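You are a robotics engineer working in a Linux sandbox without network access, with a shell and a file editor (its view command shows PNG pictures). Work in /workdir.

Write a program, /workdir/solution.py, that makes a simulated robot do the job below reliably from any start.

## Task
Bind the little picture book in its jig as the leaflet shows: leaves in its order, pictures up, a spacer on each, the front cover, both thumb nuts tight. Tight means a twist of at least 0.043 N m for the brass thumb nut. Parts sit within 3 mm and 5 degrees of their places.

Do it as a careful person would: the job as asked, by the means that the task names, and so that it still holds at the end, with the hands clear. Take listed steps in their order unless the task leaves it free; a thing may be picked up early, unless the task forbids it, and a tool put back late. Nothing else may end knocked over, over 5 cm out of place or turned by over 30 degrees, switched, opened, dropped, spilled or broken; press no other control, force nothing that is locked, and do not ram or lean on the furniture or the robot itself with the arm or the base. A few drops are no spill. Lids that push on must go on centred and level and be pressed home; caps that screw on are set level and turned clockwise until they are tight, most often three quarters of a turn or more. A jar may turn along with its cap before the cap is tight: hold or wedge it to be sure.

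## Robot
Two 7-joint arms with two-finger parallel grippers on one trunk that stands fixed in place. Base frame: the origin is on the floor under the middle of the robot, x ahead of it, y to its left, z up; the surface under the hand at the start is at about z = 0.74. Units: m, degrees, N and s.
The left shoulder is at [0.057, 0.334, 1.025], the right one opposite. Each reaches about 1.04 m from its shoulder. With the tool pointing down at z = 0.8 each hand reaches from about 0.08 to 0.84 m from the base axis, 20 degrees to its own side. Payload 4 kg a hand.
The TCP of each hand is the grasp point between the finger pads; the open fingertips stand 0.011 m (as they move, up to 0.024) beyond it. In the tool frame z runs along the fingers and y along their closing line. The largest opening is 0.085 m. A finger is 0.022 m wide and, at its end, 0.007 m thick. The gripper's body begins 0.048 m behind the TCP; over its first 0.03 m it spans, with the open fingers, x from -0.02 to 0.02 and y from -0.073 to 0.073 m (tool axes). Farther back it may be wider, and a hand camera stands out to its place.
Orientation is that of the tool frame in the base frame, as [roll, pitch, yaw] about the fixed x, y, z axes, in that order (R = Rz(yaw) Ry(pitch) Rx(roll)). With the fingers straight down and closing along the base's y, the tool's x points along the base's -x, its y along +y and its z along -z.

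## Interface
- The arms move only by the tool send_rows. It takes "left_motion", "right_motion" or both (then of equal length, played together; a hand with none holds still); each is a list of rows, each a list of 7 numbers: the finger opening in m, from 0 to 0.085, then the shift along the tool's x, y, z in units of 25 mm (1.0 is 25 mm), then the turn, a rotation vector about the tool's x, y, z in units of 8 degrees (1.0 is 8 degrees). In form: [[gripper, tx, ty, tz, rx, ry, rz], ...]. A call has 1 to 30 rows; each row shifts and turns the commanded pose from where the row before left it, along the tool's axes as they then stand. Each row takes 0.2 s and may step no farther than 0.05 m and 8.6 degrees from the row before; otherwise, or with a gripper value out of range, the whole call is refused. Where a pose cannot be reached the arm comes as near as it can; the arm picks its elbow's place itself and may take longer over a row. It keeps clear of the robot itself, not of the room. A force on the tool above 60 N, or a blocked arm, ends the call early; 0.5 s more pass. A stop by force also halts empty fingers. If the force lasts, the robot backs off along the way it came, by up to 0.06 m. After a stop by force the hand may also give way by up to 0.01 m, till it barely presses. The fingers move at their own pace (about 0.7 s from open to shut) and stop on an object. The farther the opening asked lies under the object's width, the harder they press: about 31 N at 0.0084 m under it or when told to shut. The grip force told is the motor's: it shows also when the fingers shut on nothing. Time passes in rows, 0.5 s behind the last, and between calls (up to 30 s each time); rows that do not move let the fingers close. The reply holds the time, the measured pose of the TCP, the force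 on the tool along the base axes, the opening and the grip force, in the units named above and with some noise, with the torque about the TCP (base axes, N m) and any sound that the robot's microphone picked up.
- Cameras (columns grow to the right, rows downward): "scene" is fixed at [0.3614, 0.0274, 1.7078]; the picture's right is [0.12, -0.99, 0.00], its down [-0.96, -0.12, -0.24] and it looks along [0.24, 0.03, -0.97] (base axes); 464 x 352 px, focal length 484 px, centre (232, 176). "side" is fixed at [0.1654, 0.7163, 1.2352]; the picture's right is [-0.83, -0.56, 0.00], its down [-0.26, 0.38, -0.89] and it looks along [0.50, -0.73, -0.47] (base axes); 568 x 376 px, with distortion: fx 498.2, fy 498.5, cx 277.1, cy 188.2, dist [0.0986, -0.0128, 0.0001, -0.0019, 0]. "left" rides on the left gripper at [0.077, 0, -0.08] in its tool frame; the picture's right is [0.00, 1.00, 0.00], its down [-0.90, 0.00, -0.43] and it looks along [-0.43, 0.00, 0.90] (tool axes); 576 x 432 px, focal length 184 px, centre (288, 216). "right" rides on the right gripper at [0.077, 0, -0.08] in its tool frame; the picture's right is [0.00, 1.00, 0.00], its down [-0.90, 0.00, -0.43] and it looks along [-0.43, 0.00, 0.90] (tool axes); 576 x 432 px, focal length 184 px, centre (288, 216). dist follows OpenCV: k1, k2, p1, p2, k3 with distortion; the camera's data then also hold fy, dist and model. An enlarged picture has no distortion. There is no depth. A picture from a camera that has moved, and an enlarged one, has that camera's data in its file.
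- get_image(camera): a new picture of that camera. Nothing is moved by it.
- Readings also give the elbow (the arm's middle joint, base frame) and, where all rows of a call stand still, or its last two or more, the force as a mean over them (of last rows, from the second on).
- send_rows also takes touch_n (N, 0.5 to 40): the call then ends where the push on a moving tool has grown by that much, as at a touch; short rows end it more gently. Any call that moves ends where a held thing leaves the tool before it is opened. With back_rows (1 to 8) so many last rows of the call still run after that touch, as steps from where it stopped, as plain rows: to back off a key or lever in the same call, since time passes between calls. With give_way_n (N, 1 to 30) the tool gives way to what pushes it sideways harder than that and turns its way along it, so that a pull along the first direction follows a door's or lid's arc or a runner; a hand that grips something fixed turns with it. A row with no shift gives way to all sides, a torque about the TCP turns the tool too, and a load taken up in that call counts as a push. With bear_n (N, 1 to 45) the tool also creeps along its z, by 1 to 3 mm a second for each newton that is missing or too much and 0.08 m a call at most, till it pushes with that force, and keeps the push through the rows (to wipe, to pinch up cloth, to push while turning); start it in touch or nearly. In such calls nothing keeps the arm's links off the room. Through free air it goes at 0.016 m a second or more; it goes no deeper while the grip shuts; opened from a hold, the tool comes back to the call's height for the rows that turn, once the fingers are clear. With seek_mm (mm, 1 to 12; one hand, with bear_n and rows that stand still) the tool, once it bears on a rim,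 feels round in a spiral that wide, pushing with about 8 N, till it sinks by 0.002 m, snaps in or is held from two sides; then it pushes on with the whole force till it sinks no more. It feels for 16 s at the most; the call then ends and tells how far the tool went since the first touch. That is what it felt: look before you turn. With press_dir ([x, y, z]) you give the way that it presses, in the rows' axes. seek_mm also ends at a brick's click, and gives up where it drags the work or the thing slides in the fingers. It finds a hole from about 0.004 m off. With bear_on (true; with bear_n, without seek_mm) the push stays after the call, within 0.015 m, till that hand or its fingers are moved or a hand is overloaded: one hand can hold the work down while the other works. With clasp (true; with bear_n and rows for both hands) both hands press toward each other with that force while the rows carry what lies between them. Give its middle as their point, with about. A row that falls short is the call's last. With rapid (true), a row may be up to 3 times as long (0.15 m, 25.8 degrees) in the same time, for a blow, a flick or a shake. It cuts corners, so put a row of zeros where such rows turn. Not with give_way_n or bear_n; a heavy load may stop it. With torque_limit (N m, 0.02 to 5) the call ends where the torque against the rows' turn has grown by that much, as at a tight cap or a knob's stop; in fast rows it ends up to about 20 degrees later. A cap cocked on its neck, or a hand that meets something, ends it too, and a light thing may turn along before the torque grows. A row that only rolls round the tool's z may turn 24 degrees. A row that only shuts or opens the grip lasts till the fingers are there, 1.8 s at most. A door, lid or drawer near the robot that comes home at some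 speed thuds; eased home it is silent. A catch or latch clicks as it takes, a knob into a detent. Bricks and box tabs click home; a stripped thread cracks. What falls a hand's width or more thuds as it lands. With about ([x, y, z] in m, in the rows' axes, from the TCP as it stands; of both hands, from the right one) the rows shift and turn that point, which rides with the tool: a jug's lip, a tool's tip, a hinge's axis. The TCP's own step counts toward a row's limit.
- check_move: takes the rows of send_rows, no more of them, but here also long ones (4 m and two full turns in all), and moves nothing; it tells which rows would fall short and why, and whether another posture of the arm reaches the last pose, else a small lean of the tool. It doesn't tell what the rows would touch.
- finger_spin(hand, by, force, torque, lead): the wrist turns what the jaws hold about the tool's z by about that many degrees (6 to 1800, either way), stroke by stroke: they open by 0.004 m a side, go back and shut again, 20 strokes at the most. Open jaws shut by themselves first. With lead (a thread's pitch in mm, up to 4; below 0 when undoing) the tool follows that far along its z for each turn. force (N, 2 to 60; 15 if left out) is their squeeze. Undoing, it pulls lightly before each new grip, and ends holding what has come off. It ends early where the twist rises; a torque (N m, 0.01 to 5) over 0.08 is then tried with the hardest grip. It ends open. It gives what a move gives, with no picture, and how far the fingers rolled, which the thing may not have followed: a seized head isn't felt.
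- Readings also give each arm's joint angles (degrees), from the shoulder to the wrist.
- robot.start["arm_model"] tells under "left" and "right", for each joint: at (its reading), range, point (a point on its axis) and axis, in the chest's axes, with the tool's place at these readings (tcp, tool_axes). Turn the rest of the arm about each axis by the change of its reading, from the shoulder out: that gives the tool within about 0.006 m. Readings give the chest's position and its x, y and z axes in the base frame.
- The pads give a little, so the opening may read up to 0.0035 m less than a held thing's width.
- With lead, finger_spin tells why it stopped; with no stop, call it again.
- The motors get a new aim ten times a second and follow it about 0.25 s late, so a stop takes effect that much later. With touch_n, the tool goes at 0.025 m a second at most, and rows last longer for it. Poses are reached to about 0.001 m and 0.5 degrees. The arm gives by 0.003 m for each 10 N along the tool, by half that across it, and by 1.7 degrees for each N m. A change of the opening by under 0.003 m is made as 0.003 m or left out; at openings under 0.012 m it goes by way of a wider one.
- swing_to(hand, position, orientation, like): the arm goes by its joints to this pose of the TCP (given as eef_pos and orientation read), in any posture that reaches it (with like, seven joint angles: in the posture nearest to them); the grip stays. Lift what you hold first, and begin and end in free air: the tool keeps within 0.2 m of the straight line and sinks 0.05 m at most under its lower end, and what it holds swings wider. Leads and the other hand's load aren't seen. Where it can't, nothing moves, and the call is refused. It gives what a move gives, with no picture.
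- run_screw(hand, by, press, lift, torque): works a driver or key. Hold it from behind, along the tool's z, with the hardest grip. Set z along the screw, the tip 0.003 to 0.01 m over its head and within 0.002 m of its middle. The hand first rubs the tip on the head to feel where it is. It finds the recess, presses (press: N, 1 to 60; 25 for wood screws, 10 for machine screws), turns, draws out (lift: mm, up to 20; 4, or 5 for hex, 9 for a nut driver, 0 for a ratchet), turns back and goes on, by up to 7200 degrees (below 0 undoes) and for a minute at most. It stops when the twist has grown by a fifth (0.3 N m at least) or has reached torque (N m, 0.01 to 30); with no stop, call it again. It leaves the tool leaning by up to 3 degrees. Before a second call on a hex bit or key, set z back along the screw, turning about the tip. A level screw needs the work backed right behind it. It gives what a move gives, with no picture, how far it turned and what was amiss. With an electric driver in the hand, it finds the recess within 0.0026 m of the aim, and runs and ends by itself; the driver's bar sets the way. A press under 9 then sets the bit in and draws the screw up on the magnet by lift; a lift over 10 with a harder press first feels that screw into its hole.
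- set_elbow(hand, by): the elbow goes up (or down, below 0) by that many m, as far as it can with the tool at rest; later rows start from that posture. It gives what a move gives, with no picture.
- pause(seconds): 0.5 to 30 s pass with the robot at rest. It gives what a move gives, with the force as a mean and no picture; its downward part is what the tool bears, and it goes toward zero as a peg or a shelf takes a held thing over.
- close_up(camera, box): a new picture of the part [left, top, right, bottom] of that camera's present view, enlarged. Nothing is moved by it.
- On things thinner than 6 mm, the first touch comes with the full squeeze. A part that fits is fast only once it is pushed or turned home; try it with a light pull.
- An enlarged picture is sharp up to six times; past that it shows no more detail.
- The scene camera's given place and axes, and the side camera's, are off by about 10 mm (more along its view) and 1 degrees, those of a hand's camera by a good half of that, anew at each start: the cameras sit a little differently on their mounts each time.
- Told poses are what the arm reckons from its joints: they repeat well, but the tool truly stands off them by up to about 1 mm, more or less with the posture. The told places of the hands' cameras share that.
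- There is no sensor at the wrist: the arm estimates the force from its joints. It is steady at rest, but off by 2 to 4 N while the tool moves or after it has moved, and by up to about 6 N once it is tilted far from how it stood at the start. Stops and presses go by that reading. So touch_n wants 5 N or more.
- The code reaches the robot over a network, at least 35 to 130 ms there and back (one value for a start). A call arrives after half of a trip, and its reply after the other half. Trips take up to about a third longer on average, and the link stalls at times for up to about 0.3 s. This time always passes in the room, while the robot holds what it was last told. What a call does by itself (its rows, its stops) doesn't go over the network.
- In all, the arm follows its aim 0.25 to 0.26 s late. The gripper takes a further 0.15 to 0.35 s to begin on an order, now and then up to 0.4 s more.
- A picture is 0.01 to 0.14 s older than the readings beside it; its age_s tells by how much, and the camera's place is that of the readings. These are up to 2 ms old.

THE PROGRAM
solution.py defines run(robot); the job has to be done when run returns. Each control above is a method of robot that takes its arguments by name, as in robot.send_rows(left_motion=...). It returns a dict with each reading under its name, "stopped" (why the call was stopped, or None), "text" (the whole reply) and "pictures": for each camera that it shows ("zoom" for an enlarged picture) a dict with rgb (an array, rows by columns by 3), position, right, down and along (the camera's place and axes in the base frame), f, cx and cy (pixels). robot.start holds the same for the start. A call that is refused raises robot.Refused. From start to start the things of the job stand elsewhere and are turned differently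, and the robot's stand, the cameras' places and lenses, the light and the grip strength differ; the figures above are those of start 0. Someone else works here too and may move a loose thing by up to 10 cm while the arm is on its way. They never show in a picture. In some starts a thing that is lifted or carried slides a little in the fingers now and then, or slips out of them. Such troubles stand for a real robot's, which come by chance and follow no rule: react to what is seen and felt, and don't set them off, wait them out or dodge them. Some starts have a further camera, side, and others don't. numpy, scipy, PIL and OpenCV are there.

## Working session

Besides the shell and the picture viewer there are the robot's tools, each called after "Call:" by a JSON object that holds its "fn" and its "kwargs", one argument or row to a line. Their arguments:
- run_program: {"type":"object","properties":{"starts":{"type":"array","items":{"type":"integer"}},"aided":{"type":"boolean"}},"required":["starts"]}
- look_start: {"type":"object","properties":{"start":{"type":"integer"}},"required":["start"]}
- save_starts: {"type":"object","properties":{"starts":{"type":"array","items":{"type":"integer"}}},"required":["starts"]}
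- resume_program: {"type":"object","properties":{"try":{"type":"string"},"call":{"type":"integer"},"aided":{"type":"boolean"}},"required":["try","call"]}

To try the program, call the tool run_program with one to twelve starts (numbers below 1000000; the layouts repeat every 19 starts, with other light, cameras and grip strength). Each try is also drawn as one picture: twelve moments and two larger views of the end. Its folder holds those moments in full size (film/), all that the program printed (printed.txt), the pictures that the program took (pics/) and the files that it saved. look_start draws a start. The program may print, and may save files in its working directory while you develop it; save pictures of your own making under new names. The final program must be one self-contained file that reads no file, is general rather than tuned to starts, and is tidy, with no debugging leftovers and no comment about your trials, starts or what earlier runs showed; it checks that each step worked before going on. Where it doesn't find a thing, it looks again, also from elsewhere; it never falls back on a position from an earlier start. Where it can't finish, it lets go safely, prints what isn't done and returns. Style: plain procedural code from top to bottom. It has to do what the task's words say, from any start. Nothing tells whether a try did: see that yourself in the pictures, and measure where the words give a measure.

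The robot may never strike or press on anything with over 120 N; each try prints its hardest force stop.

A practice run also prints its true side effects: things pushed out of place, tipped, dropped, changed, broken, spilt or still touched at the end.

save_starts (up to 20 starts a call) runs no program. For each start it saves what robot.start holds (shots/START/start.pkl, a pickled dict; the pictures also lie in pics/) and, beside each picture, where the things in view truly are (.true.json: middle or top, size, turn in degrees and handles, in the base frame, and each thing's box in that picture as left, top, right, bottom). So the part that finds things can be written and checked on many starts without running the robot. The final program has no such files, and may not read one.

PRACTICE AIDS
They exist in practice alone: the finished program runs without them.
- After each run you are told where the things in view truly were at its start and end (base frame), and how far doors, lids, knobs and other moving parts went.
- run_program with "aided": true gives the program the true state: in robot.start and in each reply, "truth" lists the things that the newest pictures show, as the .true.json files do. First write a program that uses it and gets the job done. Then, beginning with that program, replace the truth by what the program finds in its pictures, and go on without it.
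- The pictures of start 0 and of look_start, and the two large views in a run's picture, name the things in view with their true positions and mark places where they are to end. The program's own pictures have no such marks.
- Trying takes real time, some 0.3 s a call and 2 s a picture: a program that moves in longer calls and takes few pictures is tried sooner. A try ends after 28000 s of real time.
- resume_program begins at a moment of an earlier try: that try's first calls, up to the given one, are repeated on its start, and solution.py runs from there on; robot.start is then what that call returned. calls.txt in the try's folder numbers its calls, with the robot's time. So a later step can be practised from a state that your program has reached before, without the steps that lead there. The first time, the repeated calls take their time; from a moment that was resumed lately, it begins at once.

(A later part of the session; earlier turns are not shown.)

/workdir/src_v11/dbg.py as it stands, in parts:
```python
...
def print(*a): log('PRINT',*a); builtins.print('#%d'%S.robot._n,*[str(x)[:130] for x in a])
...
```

View /workdir/v/a.png

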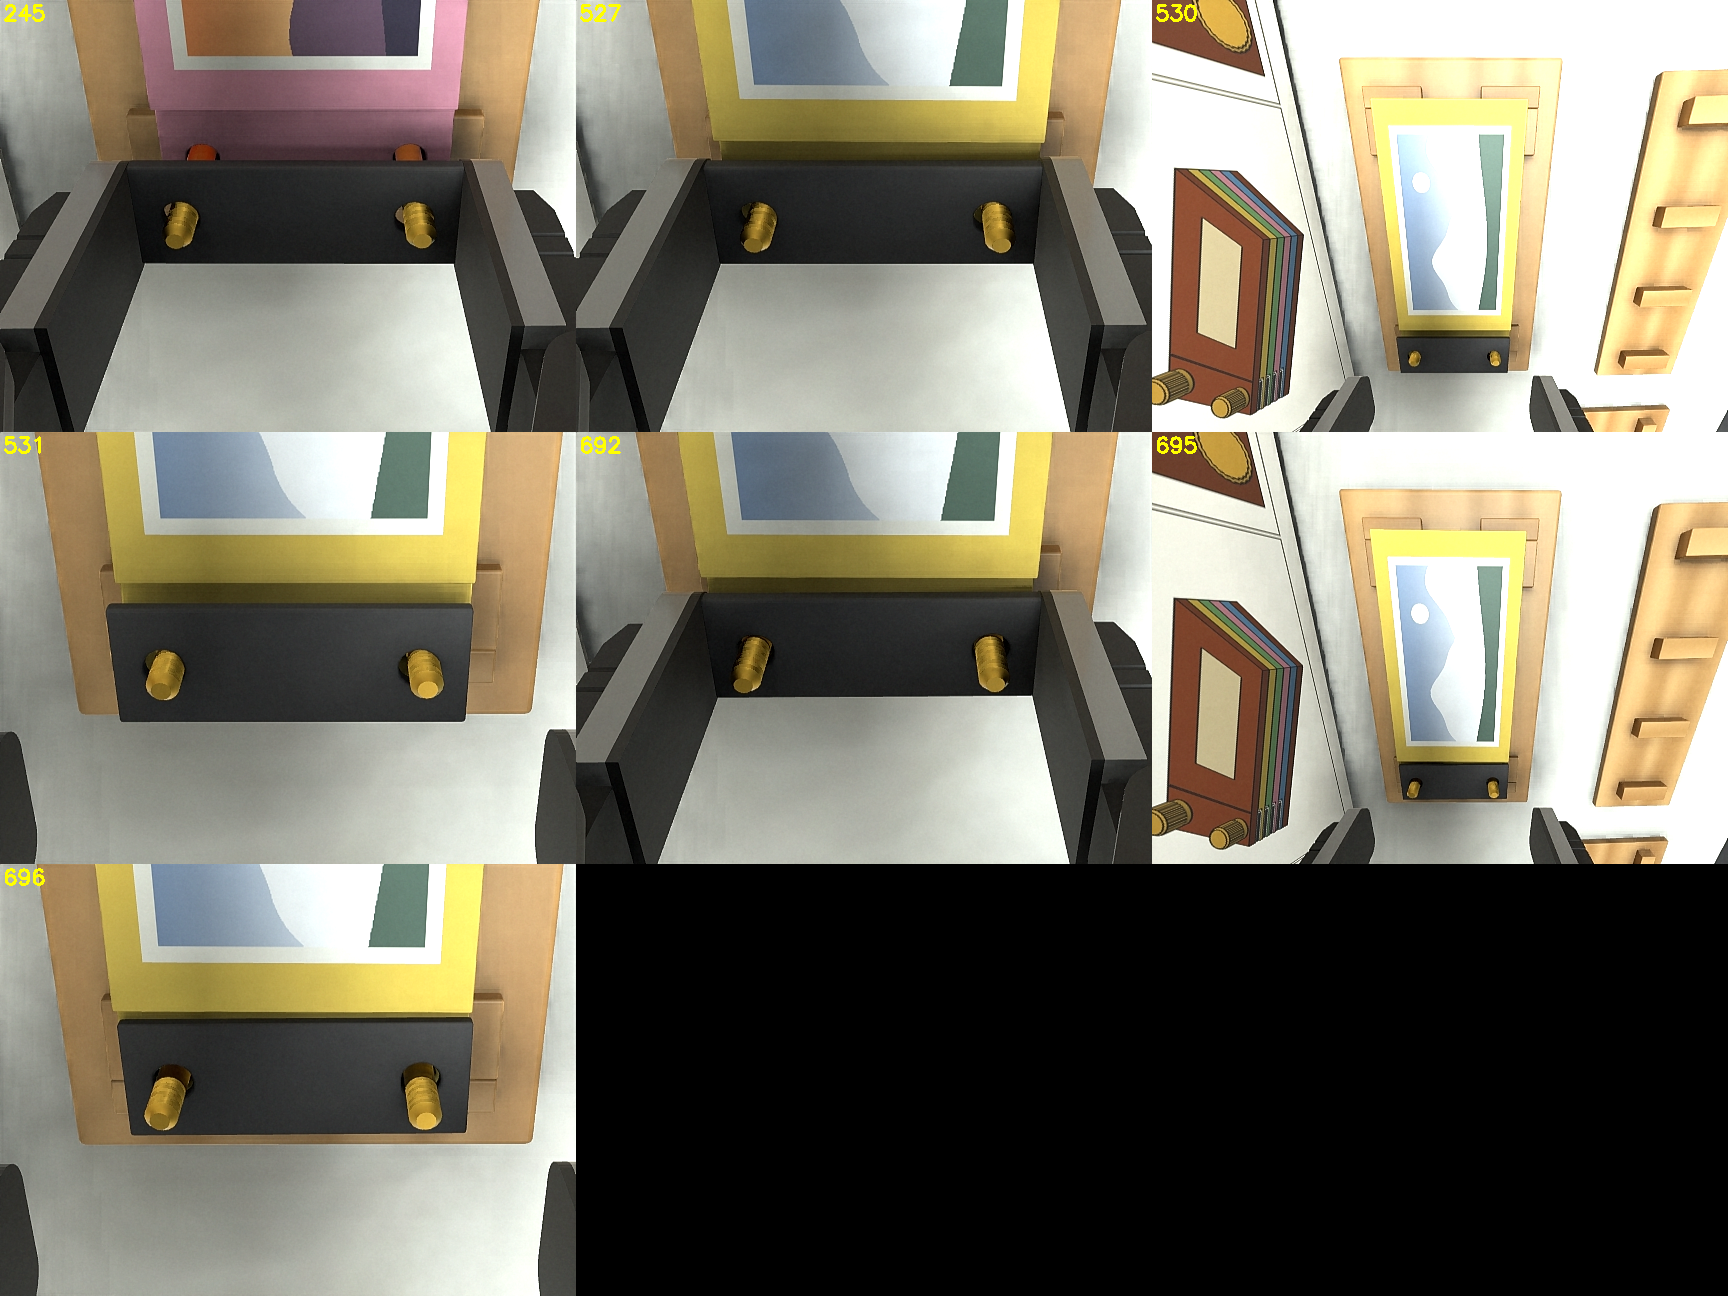

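```bash
cd /workdir && cmp solution.py runs/059_start221/solution.py && echo same && python3 - <<'E'
import ast,re
s=open('/workdir/solution.py').read(); t=ast.parse(s)
names=[n.name for n in t.body if isinstance(n,(ast.FunctionDef,ast.ClassDef))]
names+=[x.id for n in t.body if isinstance(n,ast.Assign) for g in n.targets for x in ast.walk(g) if isinstance(x,ast.Name)]
names+=[a.asname or a.name for n in t.body if isinstance(n,(ast.Import,ast.ImportFrom)) for a in n.names]
used={x.id for x in ast.walk(t) if isinstance(x,ast.Name) and isinstance(x.ctx,ast.Load)}
print('unused:',[n for n in names if n not in used])
import builtins,symtable
def walk(tb):
    for sy in tb.get_symbols():
        if sy.is_global() and sy.is_referenced() and sy.get_name() not in names and not hasattr(builtins,sy.get_name()): print('undefined',tb.get_name(),sy.get_name())
    for c in tb.get_children(): walk(c)
for c in symtable.symtable(s,'s','exec').get_children(): walk(c)
E
```

```text
same
unused: ['run', 'POST_R']
```

Call:
{"fn": "run_program", "kwargs": {
  "starts": [1231,5077,18342,27719,64005,120988,333340,500021,777014,860459]
}}

```text
start 1231: the program ran to its end; ended at 1171 s after 752 calls; force stops 0; side effects: none; picture: runs/061_start1231/film.png
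truly, at the start (base frame, m): blue picture leaf middle [0.678, 0.086, 0.756], turned -11.0 degrees; card spacer middle [0.651, -0.002, 0.755], turned -88.0 degrees; pink picture leaf middle [0.754, -0.283, 0.756], turned 10.0 degrees; card spacer middle [0.653, -0.046, 0.755], turned -88.0 degrees; green picture leaf middle [0.71, 0.243, 0.756], turned -11.0 degrees; card spacer middle [0.654, -0.09, 0.755], turned -88.0 degrees; yellow picture leaf middle [0.694, 0.164, 0.756], turned -11.0 degrees; card spacer middle [0.656, -0.134, 0.755], turned -88.0 degrees; front cover middle [0.74, -0.204, 0.756], turned 10.0 degrees; brass thumb nut middle [0.592, -0.13, 0.746], turned -169.0 degrees; brass thumb nut middle [0.638, -0.241, 0.746], turned 115.0 degrees; blue pen barrel middle [0.618, -0.473, 0.794], turned -90.0 degrees; spacer rest middle [0.653, -0.068, 0.747], turned -88.0 degrees; red pen barrel middle [0.66, -0.473, 0.794], turned -90.0 degrees; red pen refill middle [0.618, -0.519, 0.806], turned -90.0 degrees; short leaf rest middle [0.747, -0.244, 0.747], turned -80.0 degrees
truly, at the end (base frame, m): blue picture leaf middle [0.76, -0.061, 0.764], turned -91.0 degrees; card spacer middle [0.761, -0.014, 0.778], turned -91.0 degrees; pink picture leaf middle [0.759, -0.061, 0.769], turned -92.0 degrees; card spacer middle [0.761, -0.014, 0.765], turned -91.0 degrees; green picture leaf middle [0.759, -0.061, 0.773], turned -92.0 degrees; card spacer middle [0.759, -0.014, 0.769], turned -92.0 degrees; yellow picture leaf middle [0.76, -0.061, 0.777], turned -91.0 degrees; card spacer middle [0.76, -0.014, 0.774], turned -92.0 degrees; front cover middle [0.76, -0.061, 0.782], turned -91.0 degrees; brass thumb nut middle [0.74, -0.014, 0.79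], turned -137.0 degrees; brass thumb nut middle [0.78, -0.014, 0.79], turned 178.0 degrees; blue tape gun middle [0.579, 0.439, 0.769], turned 10.0 degrees; blue pen barrel middle [0.618, -0.473, 0.794], turned -90.0 degrees; red pen refill middle [0.618, -0.519, 0.806], turned -90.0 degrees; red pen barrel middle [0.66, -0.473, 0.794], turned -90.0 degrees; brown carton right bottom flap middle [0.46, 0.655, 0.744], turned to -0.0 degrees (shut 90.0, open 0.0)
truly, parts that move: brown carton right bottom flap turns from 90 (shut) to 0 (open) degrees: -0 at the start, -0 to -0 on the way, -0 at the end
The book is bound and both thumb nuts are tight.

start 5077: the program ran to its end; ended at 879 s after 487 calls; force stops 0; side effects: none; picture: runs/061_start5077/film.png
truly, at the start (base frame, m): blue picture leaf middle [0.605, 0.03, 0.756], turned -5.0 degrees; card spacer middle [0.518, -0.071, 0.755], turned -79.0 degrees; pink picture leaf middle [0.642, -0.378, 0.756], turned -8.0 degrees; card spacer middle [0.527, -0.114, 0.755], turned -79.0 degrees; green picture leaf middle [0.62, 0.189, 0.756], turned -5.0 degrees; card spacer middle [0.535, -0.157, 0.755], turned -79.0 degrees; yellow picture leaf middle [0.613, 0.109, 0.756], turned -5.0 degrees; card spacer middle [0.543, -0.2, 0.755], turned -79.0 degrees; front cover middle [0.653, -0.299, 0.756], turned -8.0 degrees; brass thumb nut middle [0.556, -0.244, 0.746], turned 89.0 degrees; brass thumb nut middle [0.489, -0.267, 0.746], turned 109.0 degrees; spacer rest middle [0.531, -0.136, 0.747], turned -79.0 degrees; long leaf rest middle [0.613, 0.109, 0.747], turned -95.0 degrees; blue pen barrel middle [0.518, -0.523, 0.794], turned -90.0 degrees; short leaf rest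 middle [0.647, -0.339, 0.747], turned -98.0 degrees; red pen barrel middle [0.56, -0.523, 0.794], turned -90.0 degrees
truly, at the end (base frame, m): blue picture leaf middle [0.662, -0.11, 0.764], turned -89.0 degrees; card spacer middle [0.661, -0.063, 0.765], turned -89.0 degrees; pink picture leaf middle [0.661, -0.11, 0.769], turned -89.0 degrees; card spacer middle [0.661, -0.063, 0.769], turned -89.0 degrees; green picture leaf middle [0.662, -0.109, 0.773], turned -89.0 degrees; card spacer middle [0.661, -0.062, 0.778], turned -89.0 degrees; yellow picture leaf middle [0.661, -0.11, 0.777], turned -89.0 degrees; card spacer middle [0.66, -0.062, 0.774], turned -89.0 degrees; front cover middle [0.662, -0.109, 0.782], turned -89.0 degrees; brass thumb nut middle [0.68, -0.062, 0.79], turned 139.0 degrees; brass thumb nut middle [0.64, -0.062, 0.79], turned 165.0 degrees; blue tape gun middle [0.479, 0.389, 0.769], turned 10.0 degrees; blue pen barrel middle [0.518, -0.523, 0.794], turned -90.0 degrees; red pen refill middle [0.518, -0.569, 0.806], turned -90.0 degrees; red pen barrel middle [0.56, -0.523, 0.794], turned -90.0 degrees; black pen refill middle [0.56, -0.569, 0.806], turned -90.0 degrees
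truly, parts that move: brown carton right bottom flap turns from 90 (shut) to 0 (open) degrees: -0 at the start, -0 to -0 on the way, -0 at the end
The book is bound and both thumb nuts are tight.

start 18342: the program ran to its end; ended at 900 s after 509 calls; force stops 0; side effects: none; picture: runs/061_start18342/film.png
truly, at the start (base frame, m): blue picture leaf middle [0.598, 0.086, 0.756], turned 8.0 degrees; card spacer middle [0.455, -0.03, 0.755], turned -70.0 degrees; pink picture leaf middle [0.598, -0.322, 0.756], turned -20.0 degrees; card spacer middle [0.47, -0.071, 0.755], turned -70.0 degrees; green picture leaf middle [0.575, 0.244, 0.756], turned 8.0 degrees; card spacer middle [0.485, -0.113, 0.755], turned -70.0 degrees; yellow picture leaf middle [0.586, 0.165, 0.756], turned 8.0 degrees; card spacer middle [0.5, -0.154, 0.755], turned -70.0 degrees; front cover middle [0.625, -0.247, 0.756], turned -20.0 degrees; brass thumb nut middle [0.449, -0.218, 0.746], turned 83.0 degrees; brass thumb nut middle [0.505, -0.288, 0.746], turned 84.0 degrees; long leaf rest middle [0.586, 0.165, 0.747], turned -82.0 degrees; blue pen barrel middle [0.468, -0.473, 0.794], turned -90.0 degrees; red pen barrel middle [0.51, -0.473, 0.794], turned -90.0 degrees; purple pen barrel middle [0.552, -0.473, 0.794], turned -90.0 degrees; red pen refill middle [0.468, -0.519, 0.806], turned -90.0 degrees
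truly, at the end (base frame, m): blue picture leaf middle [0.611, -0.059, 0.764], turned -88.0 degrees; card spacer middle [0.611, -0.013, 0.769], turned -89.0 degrees; pink picture leaf middle [0.611, -0.06, 0.769], turned -89.0 degrees; card spacer middle [0.61, -0.013, 0.765], turned -89.0 degrees; green picture leaf middle [0.612, -0.059, 0.773], turned -88.0 degrees; card spacer middle [0.61, -0.013, 0.774], turned -88.0 degrees; yellow picture leaf middle [0.612, -0.059, 0.777], turned -88.0 degrees; card spacer middle [0.61, -0.013, 0.778], turned -89.0 degrees; front cover middle [0.612, -0.059, 0.782], turned -88.0 degrees; brass thumb nut middle [0.63, -0.012, 0.79], turned 137.0 degrees; brass thumb nut middle [0.59, -0.012, 0.79], turned 136.0 degrees; blue pen barrel middle [0.468, -0.473, 0.794], turned -90.0 degrees; blue tape gun middle [0.429, 0.439, 0.769], turned 10.0 degrees; red pen refill middle [0.468, -0.519, 0.806], turned -90.0 degrees; red pen barrel middle [0.51, -0.473, 0.794], turned -90.0 degrees; black pen refill middle [0.51, -0.519, 0.806], turned -90.0 degrees
The book is bound and both thumb nuts are tight.

start 27719: the program ran to its end; ended at 956 s after 512 calls; force stops 0; side effects: none; picture: runs/061_start27719/film.png
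truly, at the start (base frame, m): blue picture leaf middle [0.56, 0.132, 0.756], turned -13.0 degrees; card spacer middle [0.515, 0.054, 0.755], turned -104.0 degrees; pink picture leaf middle [0.597, -0.224, 0.756], turned -5.0 degrees; card spacer middle [0.505, 0.012, 0.755], turned -104.0 degrees; green picture leaf middle [0.597, 0.287, 0.756], turned -13.0 degrees; card spacer middle [0.494, -0.031, 0.755], turned -104.0 degrees; yellow picture leaf middle [0.578, 0.209, 0.756], turned -13.0 degrees; card spacer middle [0.483, -0.074, 0.755], turned -104.0 degrees; front cover middle [0.604, -0.145, 0.756], turned -5.0 degrees; brass thumb nut middle [0.492, -0.168, 0.746], turned -136.0 degrees; brass thumb nut middle [0.441, -0.186, 0.746], turned -136.0 degrees; short leaf rest middle [0.6, -0.184, 0.747], turned -95.0 degrees; back cover middle [0.61, -0.01, 0.775], turned -90.0 degrees; spacer rest middle [0.499, -0.01, 0.747], turned -104.0 degrees; binding jig middle [0.61, -0.01, 0.751], turned -90.0 degrees; red pen barrel middle [0.51, -0.423, 0.794], turned -90.0 degrees
truly, at the end (base frame, m): blue picture leaf middle [0.611, -0.009, 0.764], turned -89.0 degrees; card spacer middle [0.61, 0.038, 0.778], turned -90.0 degrees; pink picture leaf middle [0.61, -0.009, 0.769], turned -89.0 degrees; card spacer middle [0.611, 0.038, 0.769], turned -89.0 degrees; green picture leaf middle [0.61, -0.009, 0.773], turned -90.0 degrees; card spacer middle [0.61, 0.038, 0.765], turned -89.0 degrees; yellow picture leaf middle [0.61, -0.009, 0.777], turned -89.0 degrees; card spacer middle [0.61, 0.038, 0.774], turned -89.0 degrees; front cover middle [0.61, -0.009, 0.782], turned -90.0 degrees; brass thumb nut middle [0.59, 0.038, 0.79], turned -83.0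 degrees; brass thumb nut middle [0.63, 0.038, 0.79], turned -81.0 degrees; blue pen barrel middle [0.468, -0.423, 0.794], turned -90.0 degrees; red pen refill middle [0.468, -0.469, 0.806], turned -90.0 degrees; red pen barrel middle [0.51, -0.423, 0.794], turned -90.0 degrees; black pen refill middle [0.51, -0.469, 0.806], turned -90.0 degrees; blue tape gun middle [0.429, 0.489, 0.769], turned 10.0 degrees
The book is bound and both thumb nuts are tight.

start 64005: the program ran to its end; ended at 1020 s after 584 calls; force stops 0; side effects: none; picture: runs/061_start64005/film.png
truly, at the start (base frame, m): blue picture leaf middle [0.544, 0.184, 0.756], turned -2.0 degrees; card spacer middle [0.478, 0.117, 0.755], turned -89.0 degrees; pink picture leaf middle [0.592, -0.177, 0.756], turned -2.0 degrees; card spacer middle [0.479, 0.073, 0.755], turned -89.0 degrees; green picture leaf middle [0.55, 0.344, 0.756], turned -2.0 degrees; card spacer middle [0.479, 0.029, 0.755], turned -89.0 degrees; yellow picture leaf middle [0.547, 0.264, 0.756], turned -2.0 degrees; card spacer middle [0.48, -0.015, 0.755], turned -89.0 degrees; front cover middle [0.595, -0.097, 0.756], turned -2.0 degrees; brass thumb nut middle [0.471, -0.085, 0.746], turned 101.0 degrees; brass thumb nut middle [0.435, -0.102, 0.746], turned -16.0 degrees; short leaf rest middle [0.593, -0.137, 0.747], turned -92.0 degrees; back cover middle [0.61, 0.04, 0.775], turned -90.0 degrees; binding jig middle [0.61, 0.04, 0.751], turned -90.0 degrees; spacer rest middle [0.479, 0.051, 0.747], turned -89.0 degrees; binding leaflet middle [0.783, 0.037, 0.873], turned -89.0 degrees
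truly, at the end (base frame, m): blue picture leaf middle [0.61, 0.04, 0.764], turned -90.0 degrees; card spacer middle [0.611, 0.087, 0.778], turned -89.0 degrees; pink picture leaf middle [0.611, 0.04, 0.769], turned -89.0 degrees; card spacer middle [0.61, 0.087, 0.774], turned -90.0 degrees; green picture leaf middle [0.611, 0.04, 0.773], turned -90.0 degrees; card spacer middle [0.61, 0.087, 0.77], turned -89.0 degrees; yellow picture leaf middle [0.611, 0.04, 0.777], turned -89.0 degrees; card spacer middle [0.61, 0.087, 0.765], turned -89.0 degrees; front cover middle [0.611, 0.04, 0.782], turned -90.0 degrees; brass thumb nut middle [0.59, 0.087, 0.79], turned 145.0 degrees; brass thumb nut middle [0.63, 0.087, 0.79], turned 34.0 degrees; red pen refill middle [0.468, -0.419, 0.806], turned -90.0 degrees; blue pen barrel middle [0.468, -0.373, 0.794], turned -90.0 degrees; black pen refill middle [0.51, -0.419, 0.806], turned -90.0 degrees; red pen barrel middle [0.51, -0.373, 0.794], turned -90.0 degrees; green pen refill middle [0.552, -0.419, 0.806], turned -90.0 degrees
Setback: the left hand was stopped: stopped in row 8 (left hand): the held thing left the tool; the commanded pose is now the measured one
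Setback: the left hand was stopped: stopped in row 2 (left hand): the held thing left the tool; the commanded pose is now the measured one
The book is bound and both thumb nuts are tight.

start 120988: the program ran to its end; ended at 1190 s after 754 calls; force stops 0; side effects: none; picture: runs/061_start120988/film.png
truly, at the start (base frame, m): blue picture leaf middle [0.678, 0.086, 0.756], turned -11.0 degrees; card spacer middle [0.651, -0.002, 0.755], turned -88.0 degrees; pink picture leaf middle [0.754, -0.283, 0.756], turned 10.0 degrees; card spacer middle [0.653, -0.046, 0.755], turned -88.0 degrees; green picture leaf middle [0.71, 0.243, 0.756], turned -11.0 degrees; card spacer middle [0.654, -0.09, 0.755], turned -88.0 degrees; yellow picture leaf middle [0.694, 0.164, 0.756], turned -11.0 degrees; card spacer middle [0.656, -0.134, 0.755], turned -88.0 degrees; front cover middle [0.74, -0.204, 0.756], turned 10.0 degrees; brass thumb nut middle [0.592, -0.13, 0.746], turned -169.0 degrees; brass thumb nut middle [0.638, -0.241, 0.746], turned 115.0 degrees; long leaf rest middle [0.694, 0.164, 0.747], turned -101.0 degrees; blue tape gun middle [0.579, 0.439, 0.769], turned 10.0 degrees; spacer rest middle [0.653, -0.068, 0.747], turned -88.0 degrees
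truly, at the end (base frame, m): blue picture leaf middle [0.758, -0.06, 0.764], turned -89.0 degrees; card spacer middle [0.758, -0.013, 0.774], turned -90.0 degrees; pink picture leaf middle [0.758, -0.06, 0.769], turned -90.0 degrees; card spacer middle [0.758, -0.013, 0.778], turned -91.0 degrees; green picture leaf middle [0.757, -0.06, 0.773], turned -91.0 degrees; card spacer middle [0.758, -0.013, 0.769], turned -90.0 degrees; yellow picture leaf middle [0.757, -0.06, 0.777], turned -91.0 degrees; card spacer middle [0.758, -0.013, 0.765], turned -89.0 degrees; front cover middle [0.757, -0.06, 0.782], turned -91.0 degrees; brass thumb nut middle [0.738, -0.013, 0.79], turned -136.0 degrees; brass thumb nut middle [0.778, -0.013, 0.79], turned -178.0 degrees; blue tape gun middle [0.579, 0.439, 0.769], turned 10.0 degrees; blue pen barrel middle [0.618, -0.473, 0.794], turned -90.0 degrees; red pen refill middle [0.618, -0.519, 0.806], turned -90.0 degrees; red pen barrel middle [0.66, -0.473, 0.794], turned -90.0 degrees; brown carton right bottom flap middle [0.46, 0.655, 0.744], turned to -0.0 degrees (shut 90.0, open 0.0)
truly, parts that move: brown carton right bottom flap turns from 90 (shut) to 0 (open) degrees: -0 at the start, -0 to -0 on the way, -0 at the end
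The book is bound and both thumb nuts are tight.

start 333340: the program ran to its end; ended at 902 s after 524 calls; force stops 0; side effects: none; picture: runs/061_start333340/film.png
truly, at the start (base frame, m): blue picture leaf middle [0.605, 0.03, 0.756], turned -5.0 degrees; card spacer middle [0.518, -0.071, 0.755], turned -79.0 degrees; pink picture leaf middle [0.642, -0.378, 0.756], turned -8.0 degrees; card spacer middle [0.527, -0.114, 0.755], turned -79.0 degrees; green picture leaf middle [0.62, 0.189, 0.756], turned -5.0 degrees; card spacer middle [0.535, -0.157, 0.755], turned -79.0 degrees; yellow picture leaf middle [0.613, 0.109, 0.756], turned -5.0 degrees; card spacer middle [0.543, -0.2, 0.755], turned -79.0 degrees; front cover middle [0.653, -0.299, 0.756], turned -8.0 degrees; brass thumb nut middle [0.556, -0.244, 0.746], turned 89.0 degrees; brass thumb nut middle [0.489, -0.267, 0.746], turned 109.0 degrees; blue pen barrel middle [0.518, -0.523, 0.794], turned -90.0 degrees; red pen barrel middle [0.56, -0.523, 0.794], turned -90.0 degrees; purple pen barrel middle [0.602, -0.523, 0.794], turned -90.0 degrees; long leaf rest middle [0.613, 0.109, 0.747], turned -95.0 degrees; short leaf rest middle [0.647, -0.339, 0.747], turned -98.0 degrees
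truly, at the end (base frame, m): blue picture leaf middle [0.661, -0.11, 0.764], turned -88.0 degrees; card spacer middle [0.66, -0.063, 0.765], turned -88.0 degrees; pink picture leaf middle [0.662, -0.109, 0.769], turned -88.0 degrees; card spacer middle [0.661, -0.062, 0.769], turned -88.0 degrees; green picture leaf middle [0.662, -0.109, 0.773], turned -88.0 degrees; card spacer middle [0.66, -0.062, 0.774], turned -88.0 degrees; yellow picture leaf middle [0.662, -0.109, 0.777], turned -89.0 degrees; card spacer middle [0.66, -0.062, 0.778], turned -89.0 degrees; front cover middle [0.662, -0.109, 0.782], turned -88.0 degrees; brass thumb nut middle [0.64, -0.062, 0.79], turned 139.0 degrees; brass thumb nut middle [0.68, -0.062, 0.79], turned 167.0 degrees; blue tape gun middle [0.479, 0.389, 0.769], turned 10.0 degrees; blue pen barrel middle [0.518, -0.523, 0.794], turned -90.0 degrees; red pen refill middle [0.518, -0.569, 0.806], turned -90.0 degrees; red pen barrel middle [0.56, -0.523, 0.794], turned -90.0 degrees; brown carton right bottom flap middle [0.36, 0.605, 0.744], turned to -0.0 degrees (shut 90.0, open 0.0)
truly, parts that move: brown carton right bottom flap turns from 90 (shut) to 0 (open) degrees: -0 at the start, -0 to -0 on the way, -0 at the end
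The book is bound and both thumb nuts are tight.

start 500021: the program ran to its end; ended at 969 s after 550 calls; force stops 0; side effects: none; picture: runs/061_start500021/film.png
truly, at the start (base frame, m): blue picture leaf middle [0.56, 0.132, 0.756], turned -13.0 degrees; card spacer middle [0.515, 0.054, 0.755], turned -104.0 degrees; pink picture leaf middle [0.597, -0.224, 0.756], turned -5.0 degrees; card spacer middle [0.505, 0.012, 0.755], turned -104.0 degrees; green picture leaf middle [0.597, 0.287, 0.756], turned -13.0 degrees; card spacer middle [0.494, -0.031, 0.755], turned -104.0 degrees; yellow picture leaf middle [0.578, 0.209, 0.756], turned -13.0 degrees; card spacer middle [0.483, -0.074, 0.755], turned -104.0 degrees; front cover middle [0.604, -0.145, 0.756], turned -5.0 degrees; brass thumb nut middle [0.492, -0.168, 0.746], turned -136.0 degrees; brass thumb nut middle [0.441, -0.186, 0.746], turned -136.0 degrees; long leaf rest middle [0.578, 0.209, 0.747], turned -103.0 degrees; blue pen barrel middle [0.468, -0.423, 0.794], turned -90.0 degrees; red pen barrel middle [0.51, -0.423, 0.794], turned -90.0 degrees; purple pen barrel middle [0.552, -0.423, 0.794], turned -90.0 degrees; black pen barrel middle [0.594, -0.423, 0.794], turned -90.0 degrees
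truly, at the end (base frame, m): blue picture leaf middle [0.611, -0.009, 0.764], turned -90.0 degrees; card spacer middle [0.61, 0.038, 0.778], turned -91.0 degrees; pink picture leaf middle [0.61, -0.009, 0.769], turned -91.0 degrees; card spacer middle [0.611, 0.038, 0.769], turned -90.0 degrees; green picture leaf middle [0.61, -0.009, 0.773], turned -90.0 degrees; card spacer middle [0.61, 0.038, 0.765], turned -90.0 degrees; yellow picture leaf middle [0.61, -0.009, 0.777], turned -91.0 degrees; card spacer middle [0.61, 0.038, 0.774], turned -90.0 degrees; front cover middle [0.61, -0.009, 0.782], turned -90.0 degrees; brass thumb nut middle [0.591, 0.038, 0.79], turned -83.0 degrees; brass thumb nut middle [0.631, 0.037, 0.79], turned -84.0 degrees; blue pen barrel middle [0.468, -0.423, 0.794], turned -90.0 degrees; red pen refill middle [0.468, -0.469, 0.806], turned -90.0 degrees; red pen barrel middle [0.51, -0.423, 0.794], turned -90.0 degrees; black pen refill middle [0.51, -0.469, 0.806], turned -90.0 degrees; blue tape gun middle [0.429, 0.489, 0.769], turned 10.0 degrees
The book is bound and both thumb nuts are tight.

start 777014: the program ran to its end; ended at 964 s after 506 calls; force stops 0; side effects: none; picture: runs/061_start777014/film.png
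truly, at the start (base frame, m): blue picture leaf middle [0.499, 0.136, 0.756], turned 3.0 degrees; card spacer middle [0.488, 0.062, 0.755], turned -89.0 degrees; pink picture leaf middle [0.593, -0.268, 0.756], turned 0.0 degrees; card spacer middle [0.489, 0.018, 0.755], turned -89.0 degrees; green picture leaf middle [0.492, 0.296, 0.756], turned 3.0 degrees; card spacer middle [0.49, -0.026, 0.755], turned -89.0 degrees; yellow picture leaf middle [0.495, 0.216, 0.756], turned 3.0 degrees; card spacer middle [0.491, -0.07, 0.755], turned -89.0 degrees; front cover middle [0.593, -0.188, 0.756], turned 0.0 degrees; brass thumb nut middle [0.465, -0.15, 0.746], turned 108.0 degrees; brass thumb nut middle [0.433, -0.083, 0.746], turned 139.0 degrees; short leaf rest middle [0.593, -0.228, 0.747], turned -90.0 degrees; long leaf rest middle [0.495, 0.216, 0.747], turned -87.0 degrees; red pen barrel middle [0.51, -0.423, 0.794], turned -90.0 degrees; blue pen barrel middle [0.468, -0.423, 0.794], turned -90.0 degrees; purple pen barrel middle [0.552, -0.423, 0.794], turned -90.0 degrees
truly, at the end (base frame, m): blue picture leaf middle [0.612, -0.009, 0.764], turned -89.0 degrees; card spacer middle [0.611, 0.038, 0.778], turned -89.0 degrees; pink picture leaf middle [0.612, -0.009, 0.769], turned -89.0 degrees; card spacer middle [0.61, 0.038, 0.774], turned -89.0 degrees; green picture leaf middle [0.613, -0.009, 0.773], turned -89.0 degrees; card spacer middle [0.61, 0.038, 0.769], turned -89.0 degrees; yellow picture leaf middle [0.612, -0.009, 0.777], turned -89.0 degrees; card spacer middle [0.611, 0.038, 0.765], turned -89.0 degrees; front cover middle [0.613, -0.009, 0.782], turned -88.0 degrees; brass thumb nut middle [0.631, 0.038, 0.79], turned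 163.0 degrees; brass thumb nut middle [0.591, 0.038, 0.79], turned -177.0 degrees; blue pen barrel middle [0.468, -0.423, 0.794], turned -90.0 degrees; red pen refill middle [0.468, -0.469, 0.806], turned -90.0 degrees; red pen barrel middle [0.51, -0.423, 0.794], turned -90.0 degrees; black pen refill middle [0.51, -0.469, 0.806], turned -90.0 degrees; blue tape gun middle [0.429, 0.489, 0.769], turned 10.0 degrees
The book is bound and both thumb nuts are tight.

start 860459: the program ran to its end; ended at 1141 s after 686 calls; force stops 0; side effects: none; picture: runs/061_start860459/film.png
truly, at the start (base frame, m): blue picture leaf middle [0.609, 0.179, 0.756], turned -2.0 degrees; card spacer middle [0.461, 0.072, 0.755], turned -83.0 degrees; pink picture leaf middle [0.596, -0.197, 0.756], turned 3.0 degrees; card spacer middle [0.466, 0.029, 0.755], turned -83.0 degrees; green picture leaf middle [0.614, 0.339, 0.756], turned -2.0 degrees; card spacer middle [0.472, -0.015, 0.755], turned -83.0 degrees; yellow picture leaf middle [0.611, 0.259, 0.756], turned -2.0 degrees; card spacer middle [0.478, -0.059, 0.755], turned -83.0 degrees; front cover middle [0.593, -0.117, 0.756], turned 3.0 degrees; brass thumb nut middle [0.473, -0.124, 0.746], turned 81.0 degrees; brass thumb nut middle [0.424, -0.155, 0.746], turned 84.0 degrees; long leaf rest middle [0.611, 0.259, 0.747], turned -92.0 degrees; back cover middle [0.61, 0.04, 0.775], turned -90.0 degrees; binding jig middle [0.61, 0.04, 0.751], turned -90.0 degrees; spacer rest middle [0.469, 0.007, 0.747], turned -83.0 degrees; short leaf rest middle [0.594, -0.157, 0.747], turned -87.0 degrees
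truly, at the end (base frame, m): blue picture leaf middle [0.61, 0.04, 0.764], turned -89.0 degrees; card spacer middle [0.609, 0.086, 0.778], turned -90.0 degrees; pink picture leaf middle [0.61, 0.04, 0.769], turned -90.0 degrees; card spacer middle [0.609, 0.087, 0.774], turned -90.0 degrees; green picture leaf middle [0.609, 0.04, 0.773], turned -90.0 degrees; card spacer middle [0.609, 0.087, 0.769], turned -90.0 degrees; yellow picture leaf middle [0.609, 0.04, 0.777], turned -89.0 degrees; card spacer middle [0.609, 0.087, 0.765], turned -89.0 degrees; front cover middle [0.609, 0.04, 0.782], turned -90.0 degrees; brass thumb nut middle [0.589, 0.086, 0.79], turned 87.0 degrees; brass thumb nut middle [0.629, 0.087, 0.79], turned 128.0 degrees; red pen refill middle [0.468, -0.419, 0.806], turned -90.0 degrees; blue pen barrel middle [0.468, -0.373, 0.794], turned -90.0 degrees; black pen refill middle [0.51, -0.419, 0.806], turned -90.0 degrees; red pen barrel middle [0.51, -0.373, 0.794], turned -90.0 degrees; green pen refill middle [0.552, -0.419, 0.806], turned -90.0 degrees
Setback: the right hand was stopped: stopped in row 10 (right hand): the held thing left the tool; the commanded pose is now the measured one
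Setback: the left hand was stopped: stopped in row 3 (left hand): the held thing left the tool; the commanded pose is now the measured one
Setback: the thumb nut is not where it was
The book is bound and both thumb nuts are tight.
```

```bash
cd /workdir && cmp solution.py solution_final_058.py && echo same && wc -l solution.py && grep -nE "open\(|truth|pickle|imwrite|\.save\(|np\.load" solution.py; ls; ls -dt */ | head; find . -maxdepth 2 -name "*061*" | head -20
```

```text
same
1708 solution.py
X13.pkl
dims.py
e1.py
e2.py
ed.py
lib0.py
mk.sh
mont.py
nutstat.py
off.py
ortho0.py
pics
plan_test.py
rec.py
res.sh
runs
shots
solution.py
solution_dbg_033.py
solution_dbg_038.py
solution_dbg_039.py
solution_dbg_040.py
solution_dbg_044.py
solution_final_058.py
src
src_old
src_v1
src_v10
src_v11
src_v2
src_v3
src_v4
src_v5
src_v6
src_v7
src_v8
src_v9
start0
stats.py
t1.py
t2.py
t3.py
t4.py
t_pinch.py
t_post2.py
t_post3.py
t_post4.py
t_post5.py
t_posts.py
t_steep.py
t_steep2.py
t_top.py
v
runs/
src_v11/
src/
src_v10/
src_v9/
src_v8/
src_v7/
src_v6/
src_v5/
src_v4/
./runs/061_start64005
./runs/061_start500021
./runs/061_start120988
./runs/061_start1231
./runs/061_start777014
./runs/061_start5077
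./runs/061_start333340
./runs/061_start860459
./runs/061_start27719
./runs/061_start18342
```

```bash
cd /workdir && ls runs/061_start860459 runs/061_start860459/film; for d in runs/061_*; do echo "== $d"; cat $d/printed.txt | tail -12; done
```

```text
runs/061_start860459:
calls.txt
film
film.png
pics
printed.txt
solution.py

runs/061_start860459/film:
00_0s.png
01_38s.png
02_73s.png
03_114s.png
04_163s.png
05_227s.png
06_284s.png
07_394s.png
08_600s.png
09_820s.png
10_970s.png
11_1141s.png
== runs/061_start120988
The book is bound and both thumb nuts are tight.
== runs/061_start1231
The book is bound and both thumb nuts are tight.
== runs/061_start18342
The book is bound and both thumb nuts are tight.
== runs/061_start27719
The book is bound and both thumb nuts are tight.
== runs/061_start333340
The book is bound and both thumb nuts are tight.
== runs/061_start500021
The book is bound and both thumb nuts are tight.
== runs/061_start5077
The book is bound and both thumb nuts are tight.
== runs/061_start64005
Setback: the left hand was stopped: stopped in row 8 (left hand): the held thing left the tool; the commanded pose is now the measured one
Setback: the left hand was stopped: stopped in row 2 (left hand): the held thing left the tool; the commanded pose is now the measured one
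The book is bound and both thumb nuts are tight.
== runs/061_start777014
The book is bound and both thumb nuts are tight.
== runs/061_start860459
Setback: the right hand was stopped: stopped in row 10 (right hand): the held thing left the tool; the commanded pose is now the measured one
Setback: the left hand was stopped: stopped in row 3 (left hand): the held thing left the tool; the commanded pose is now the measured one
Setback: the thumb nut is not where it was
The book is bound and both thumb nuts are tight.
```

View /workdir/runs/061_start860459/film.png

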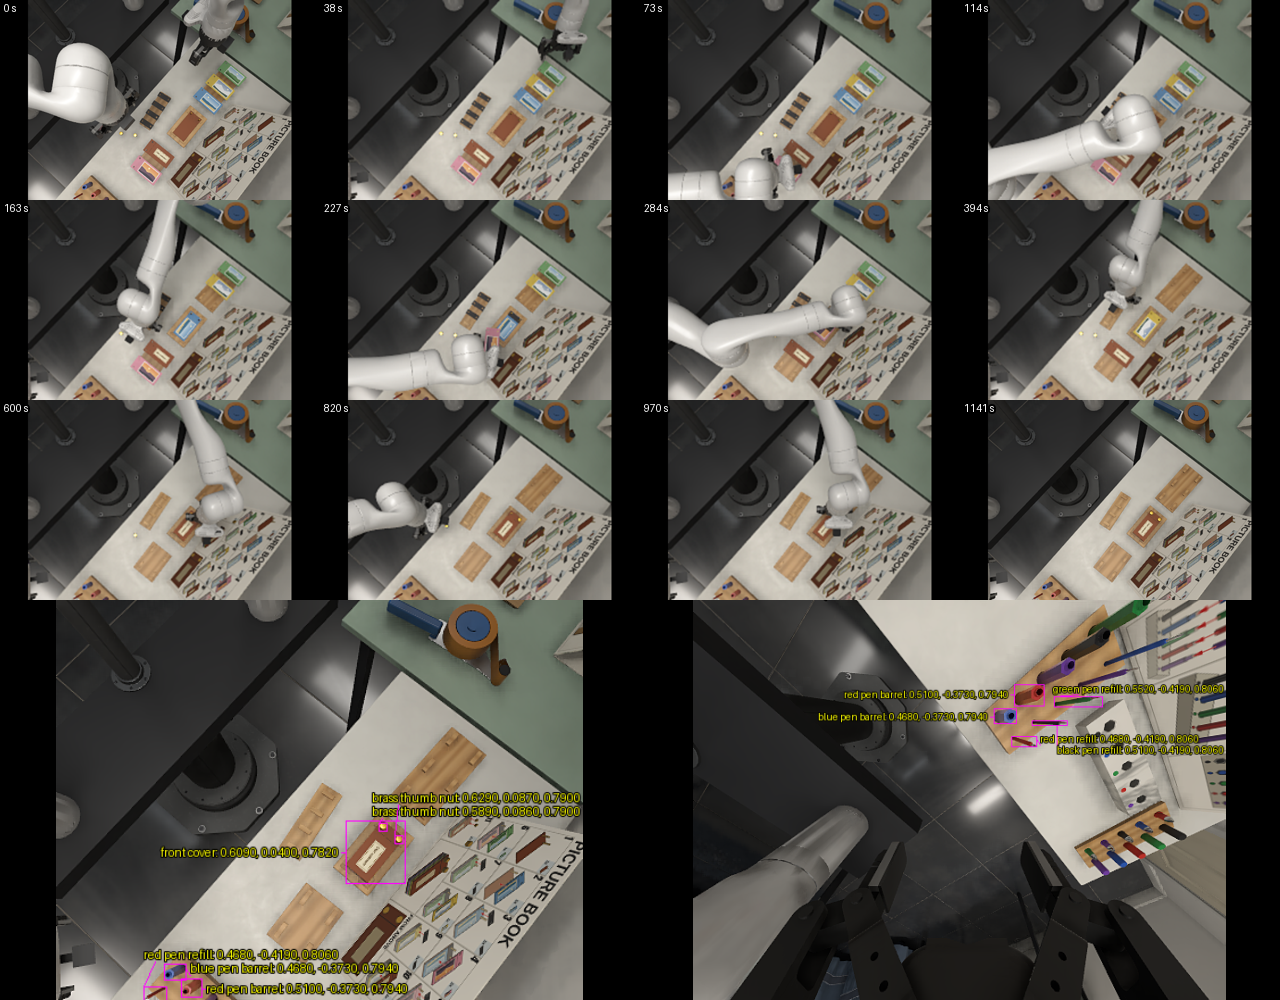

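View /workdir/runs/061_start64005/film.png

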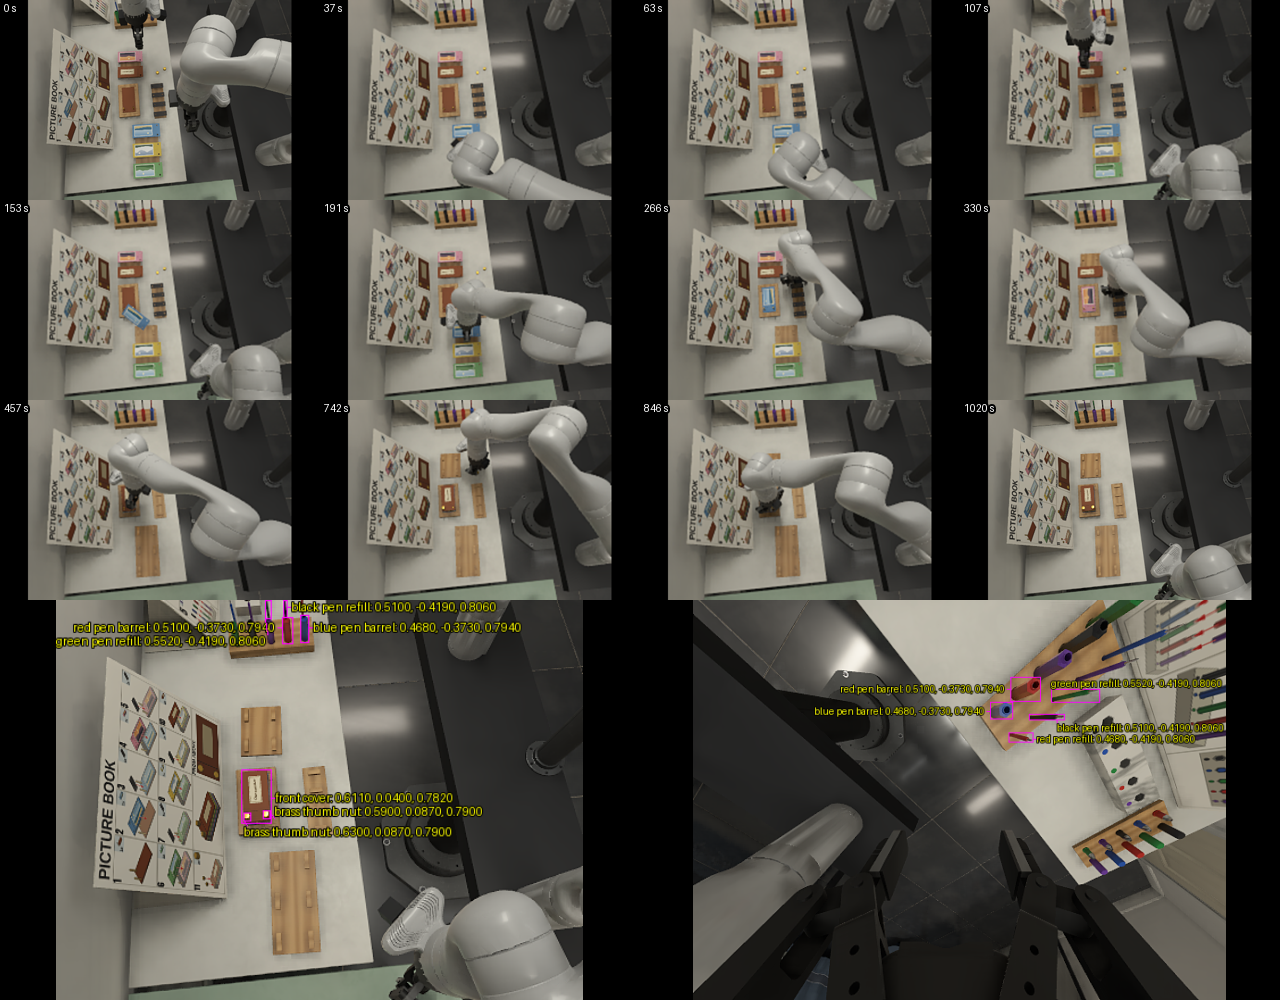

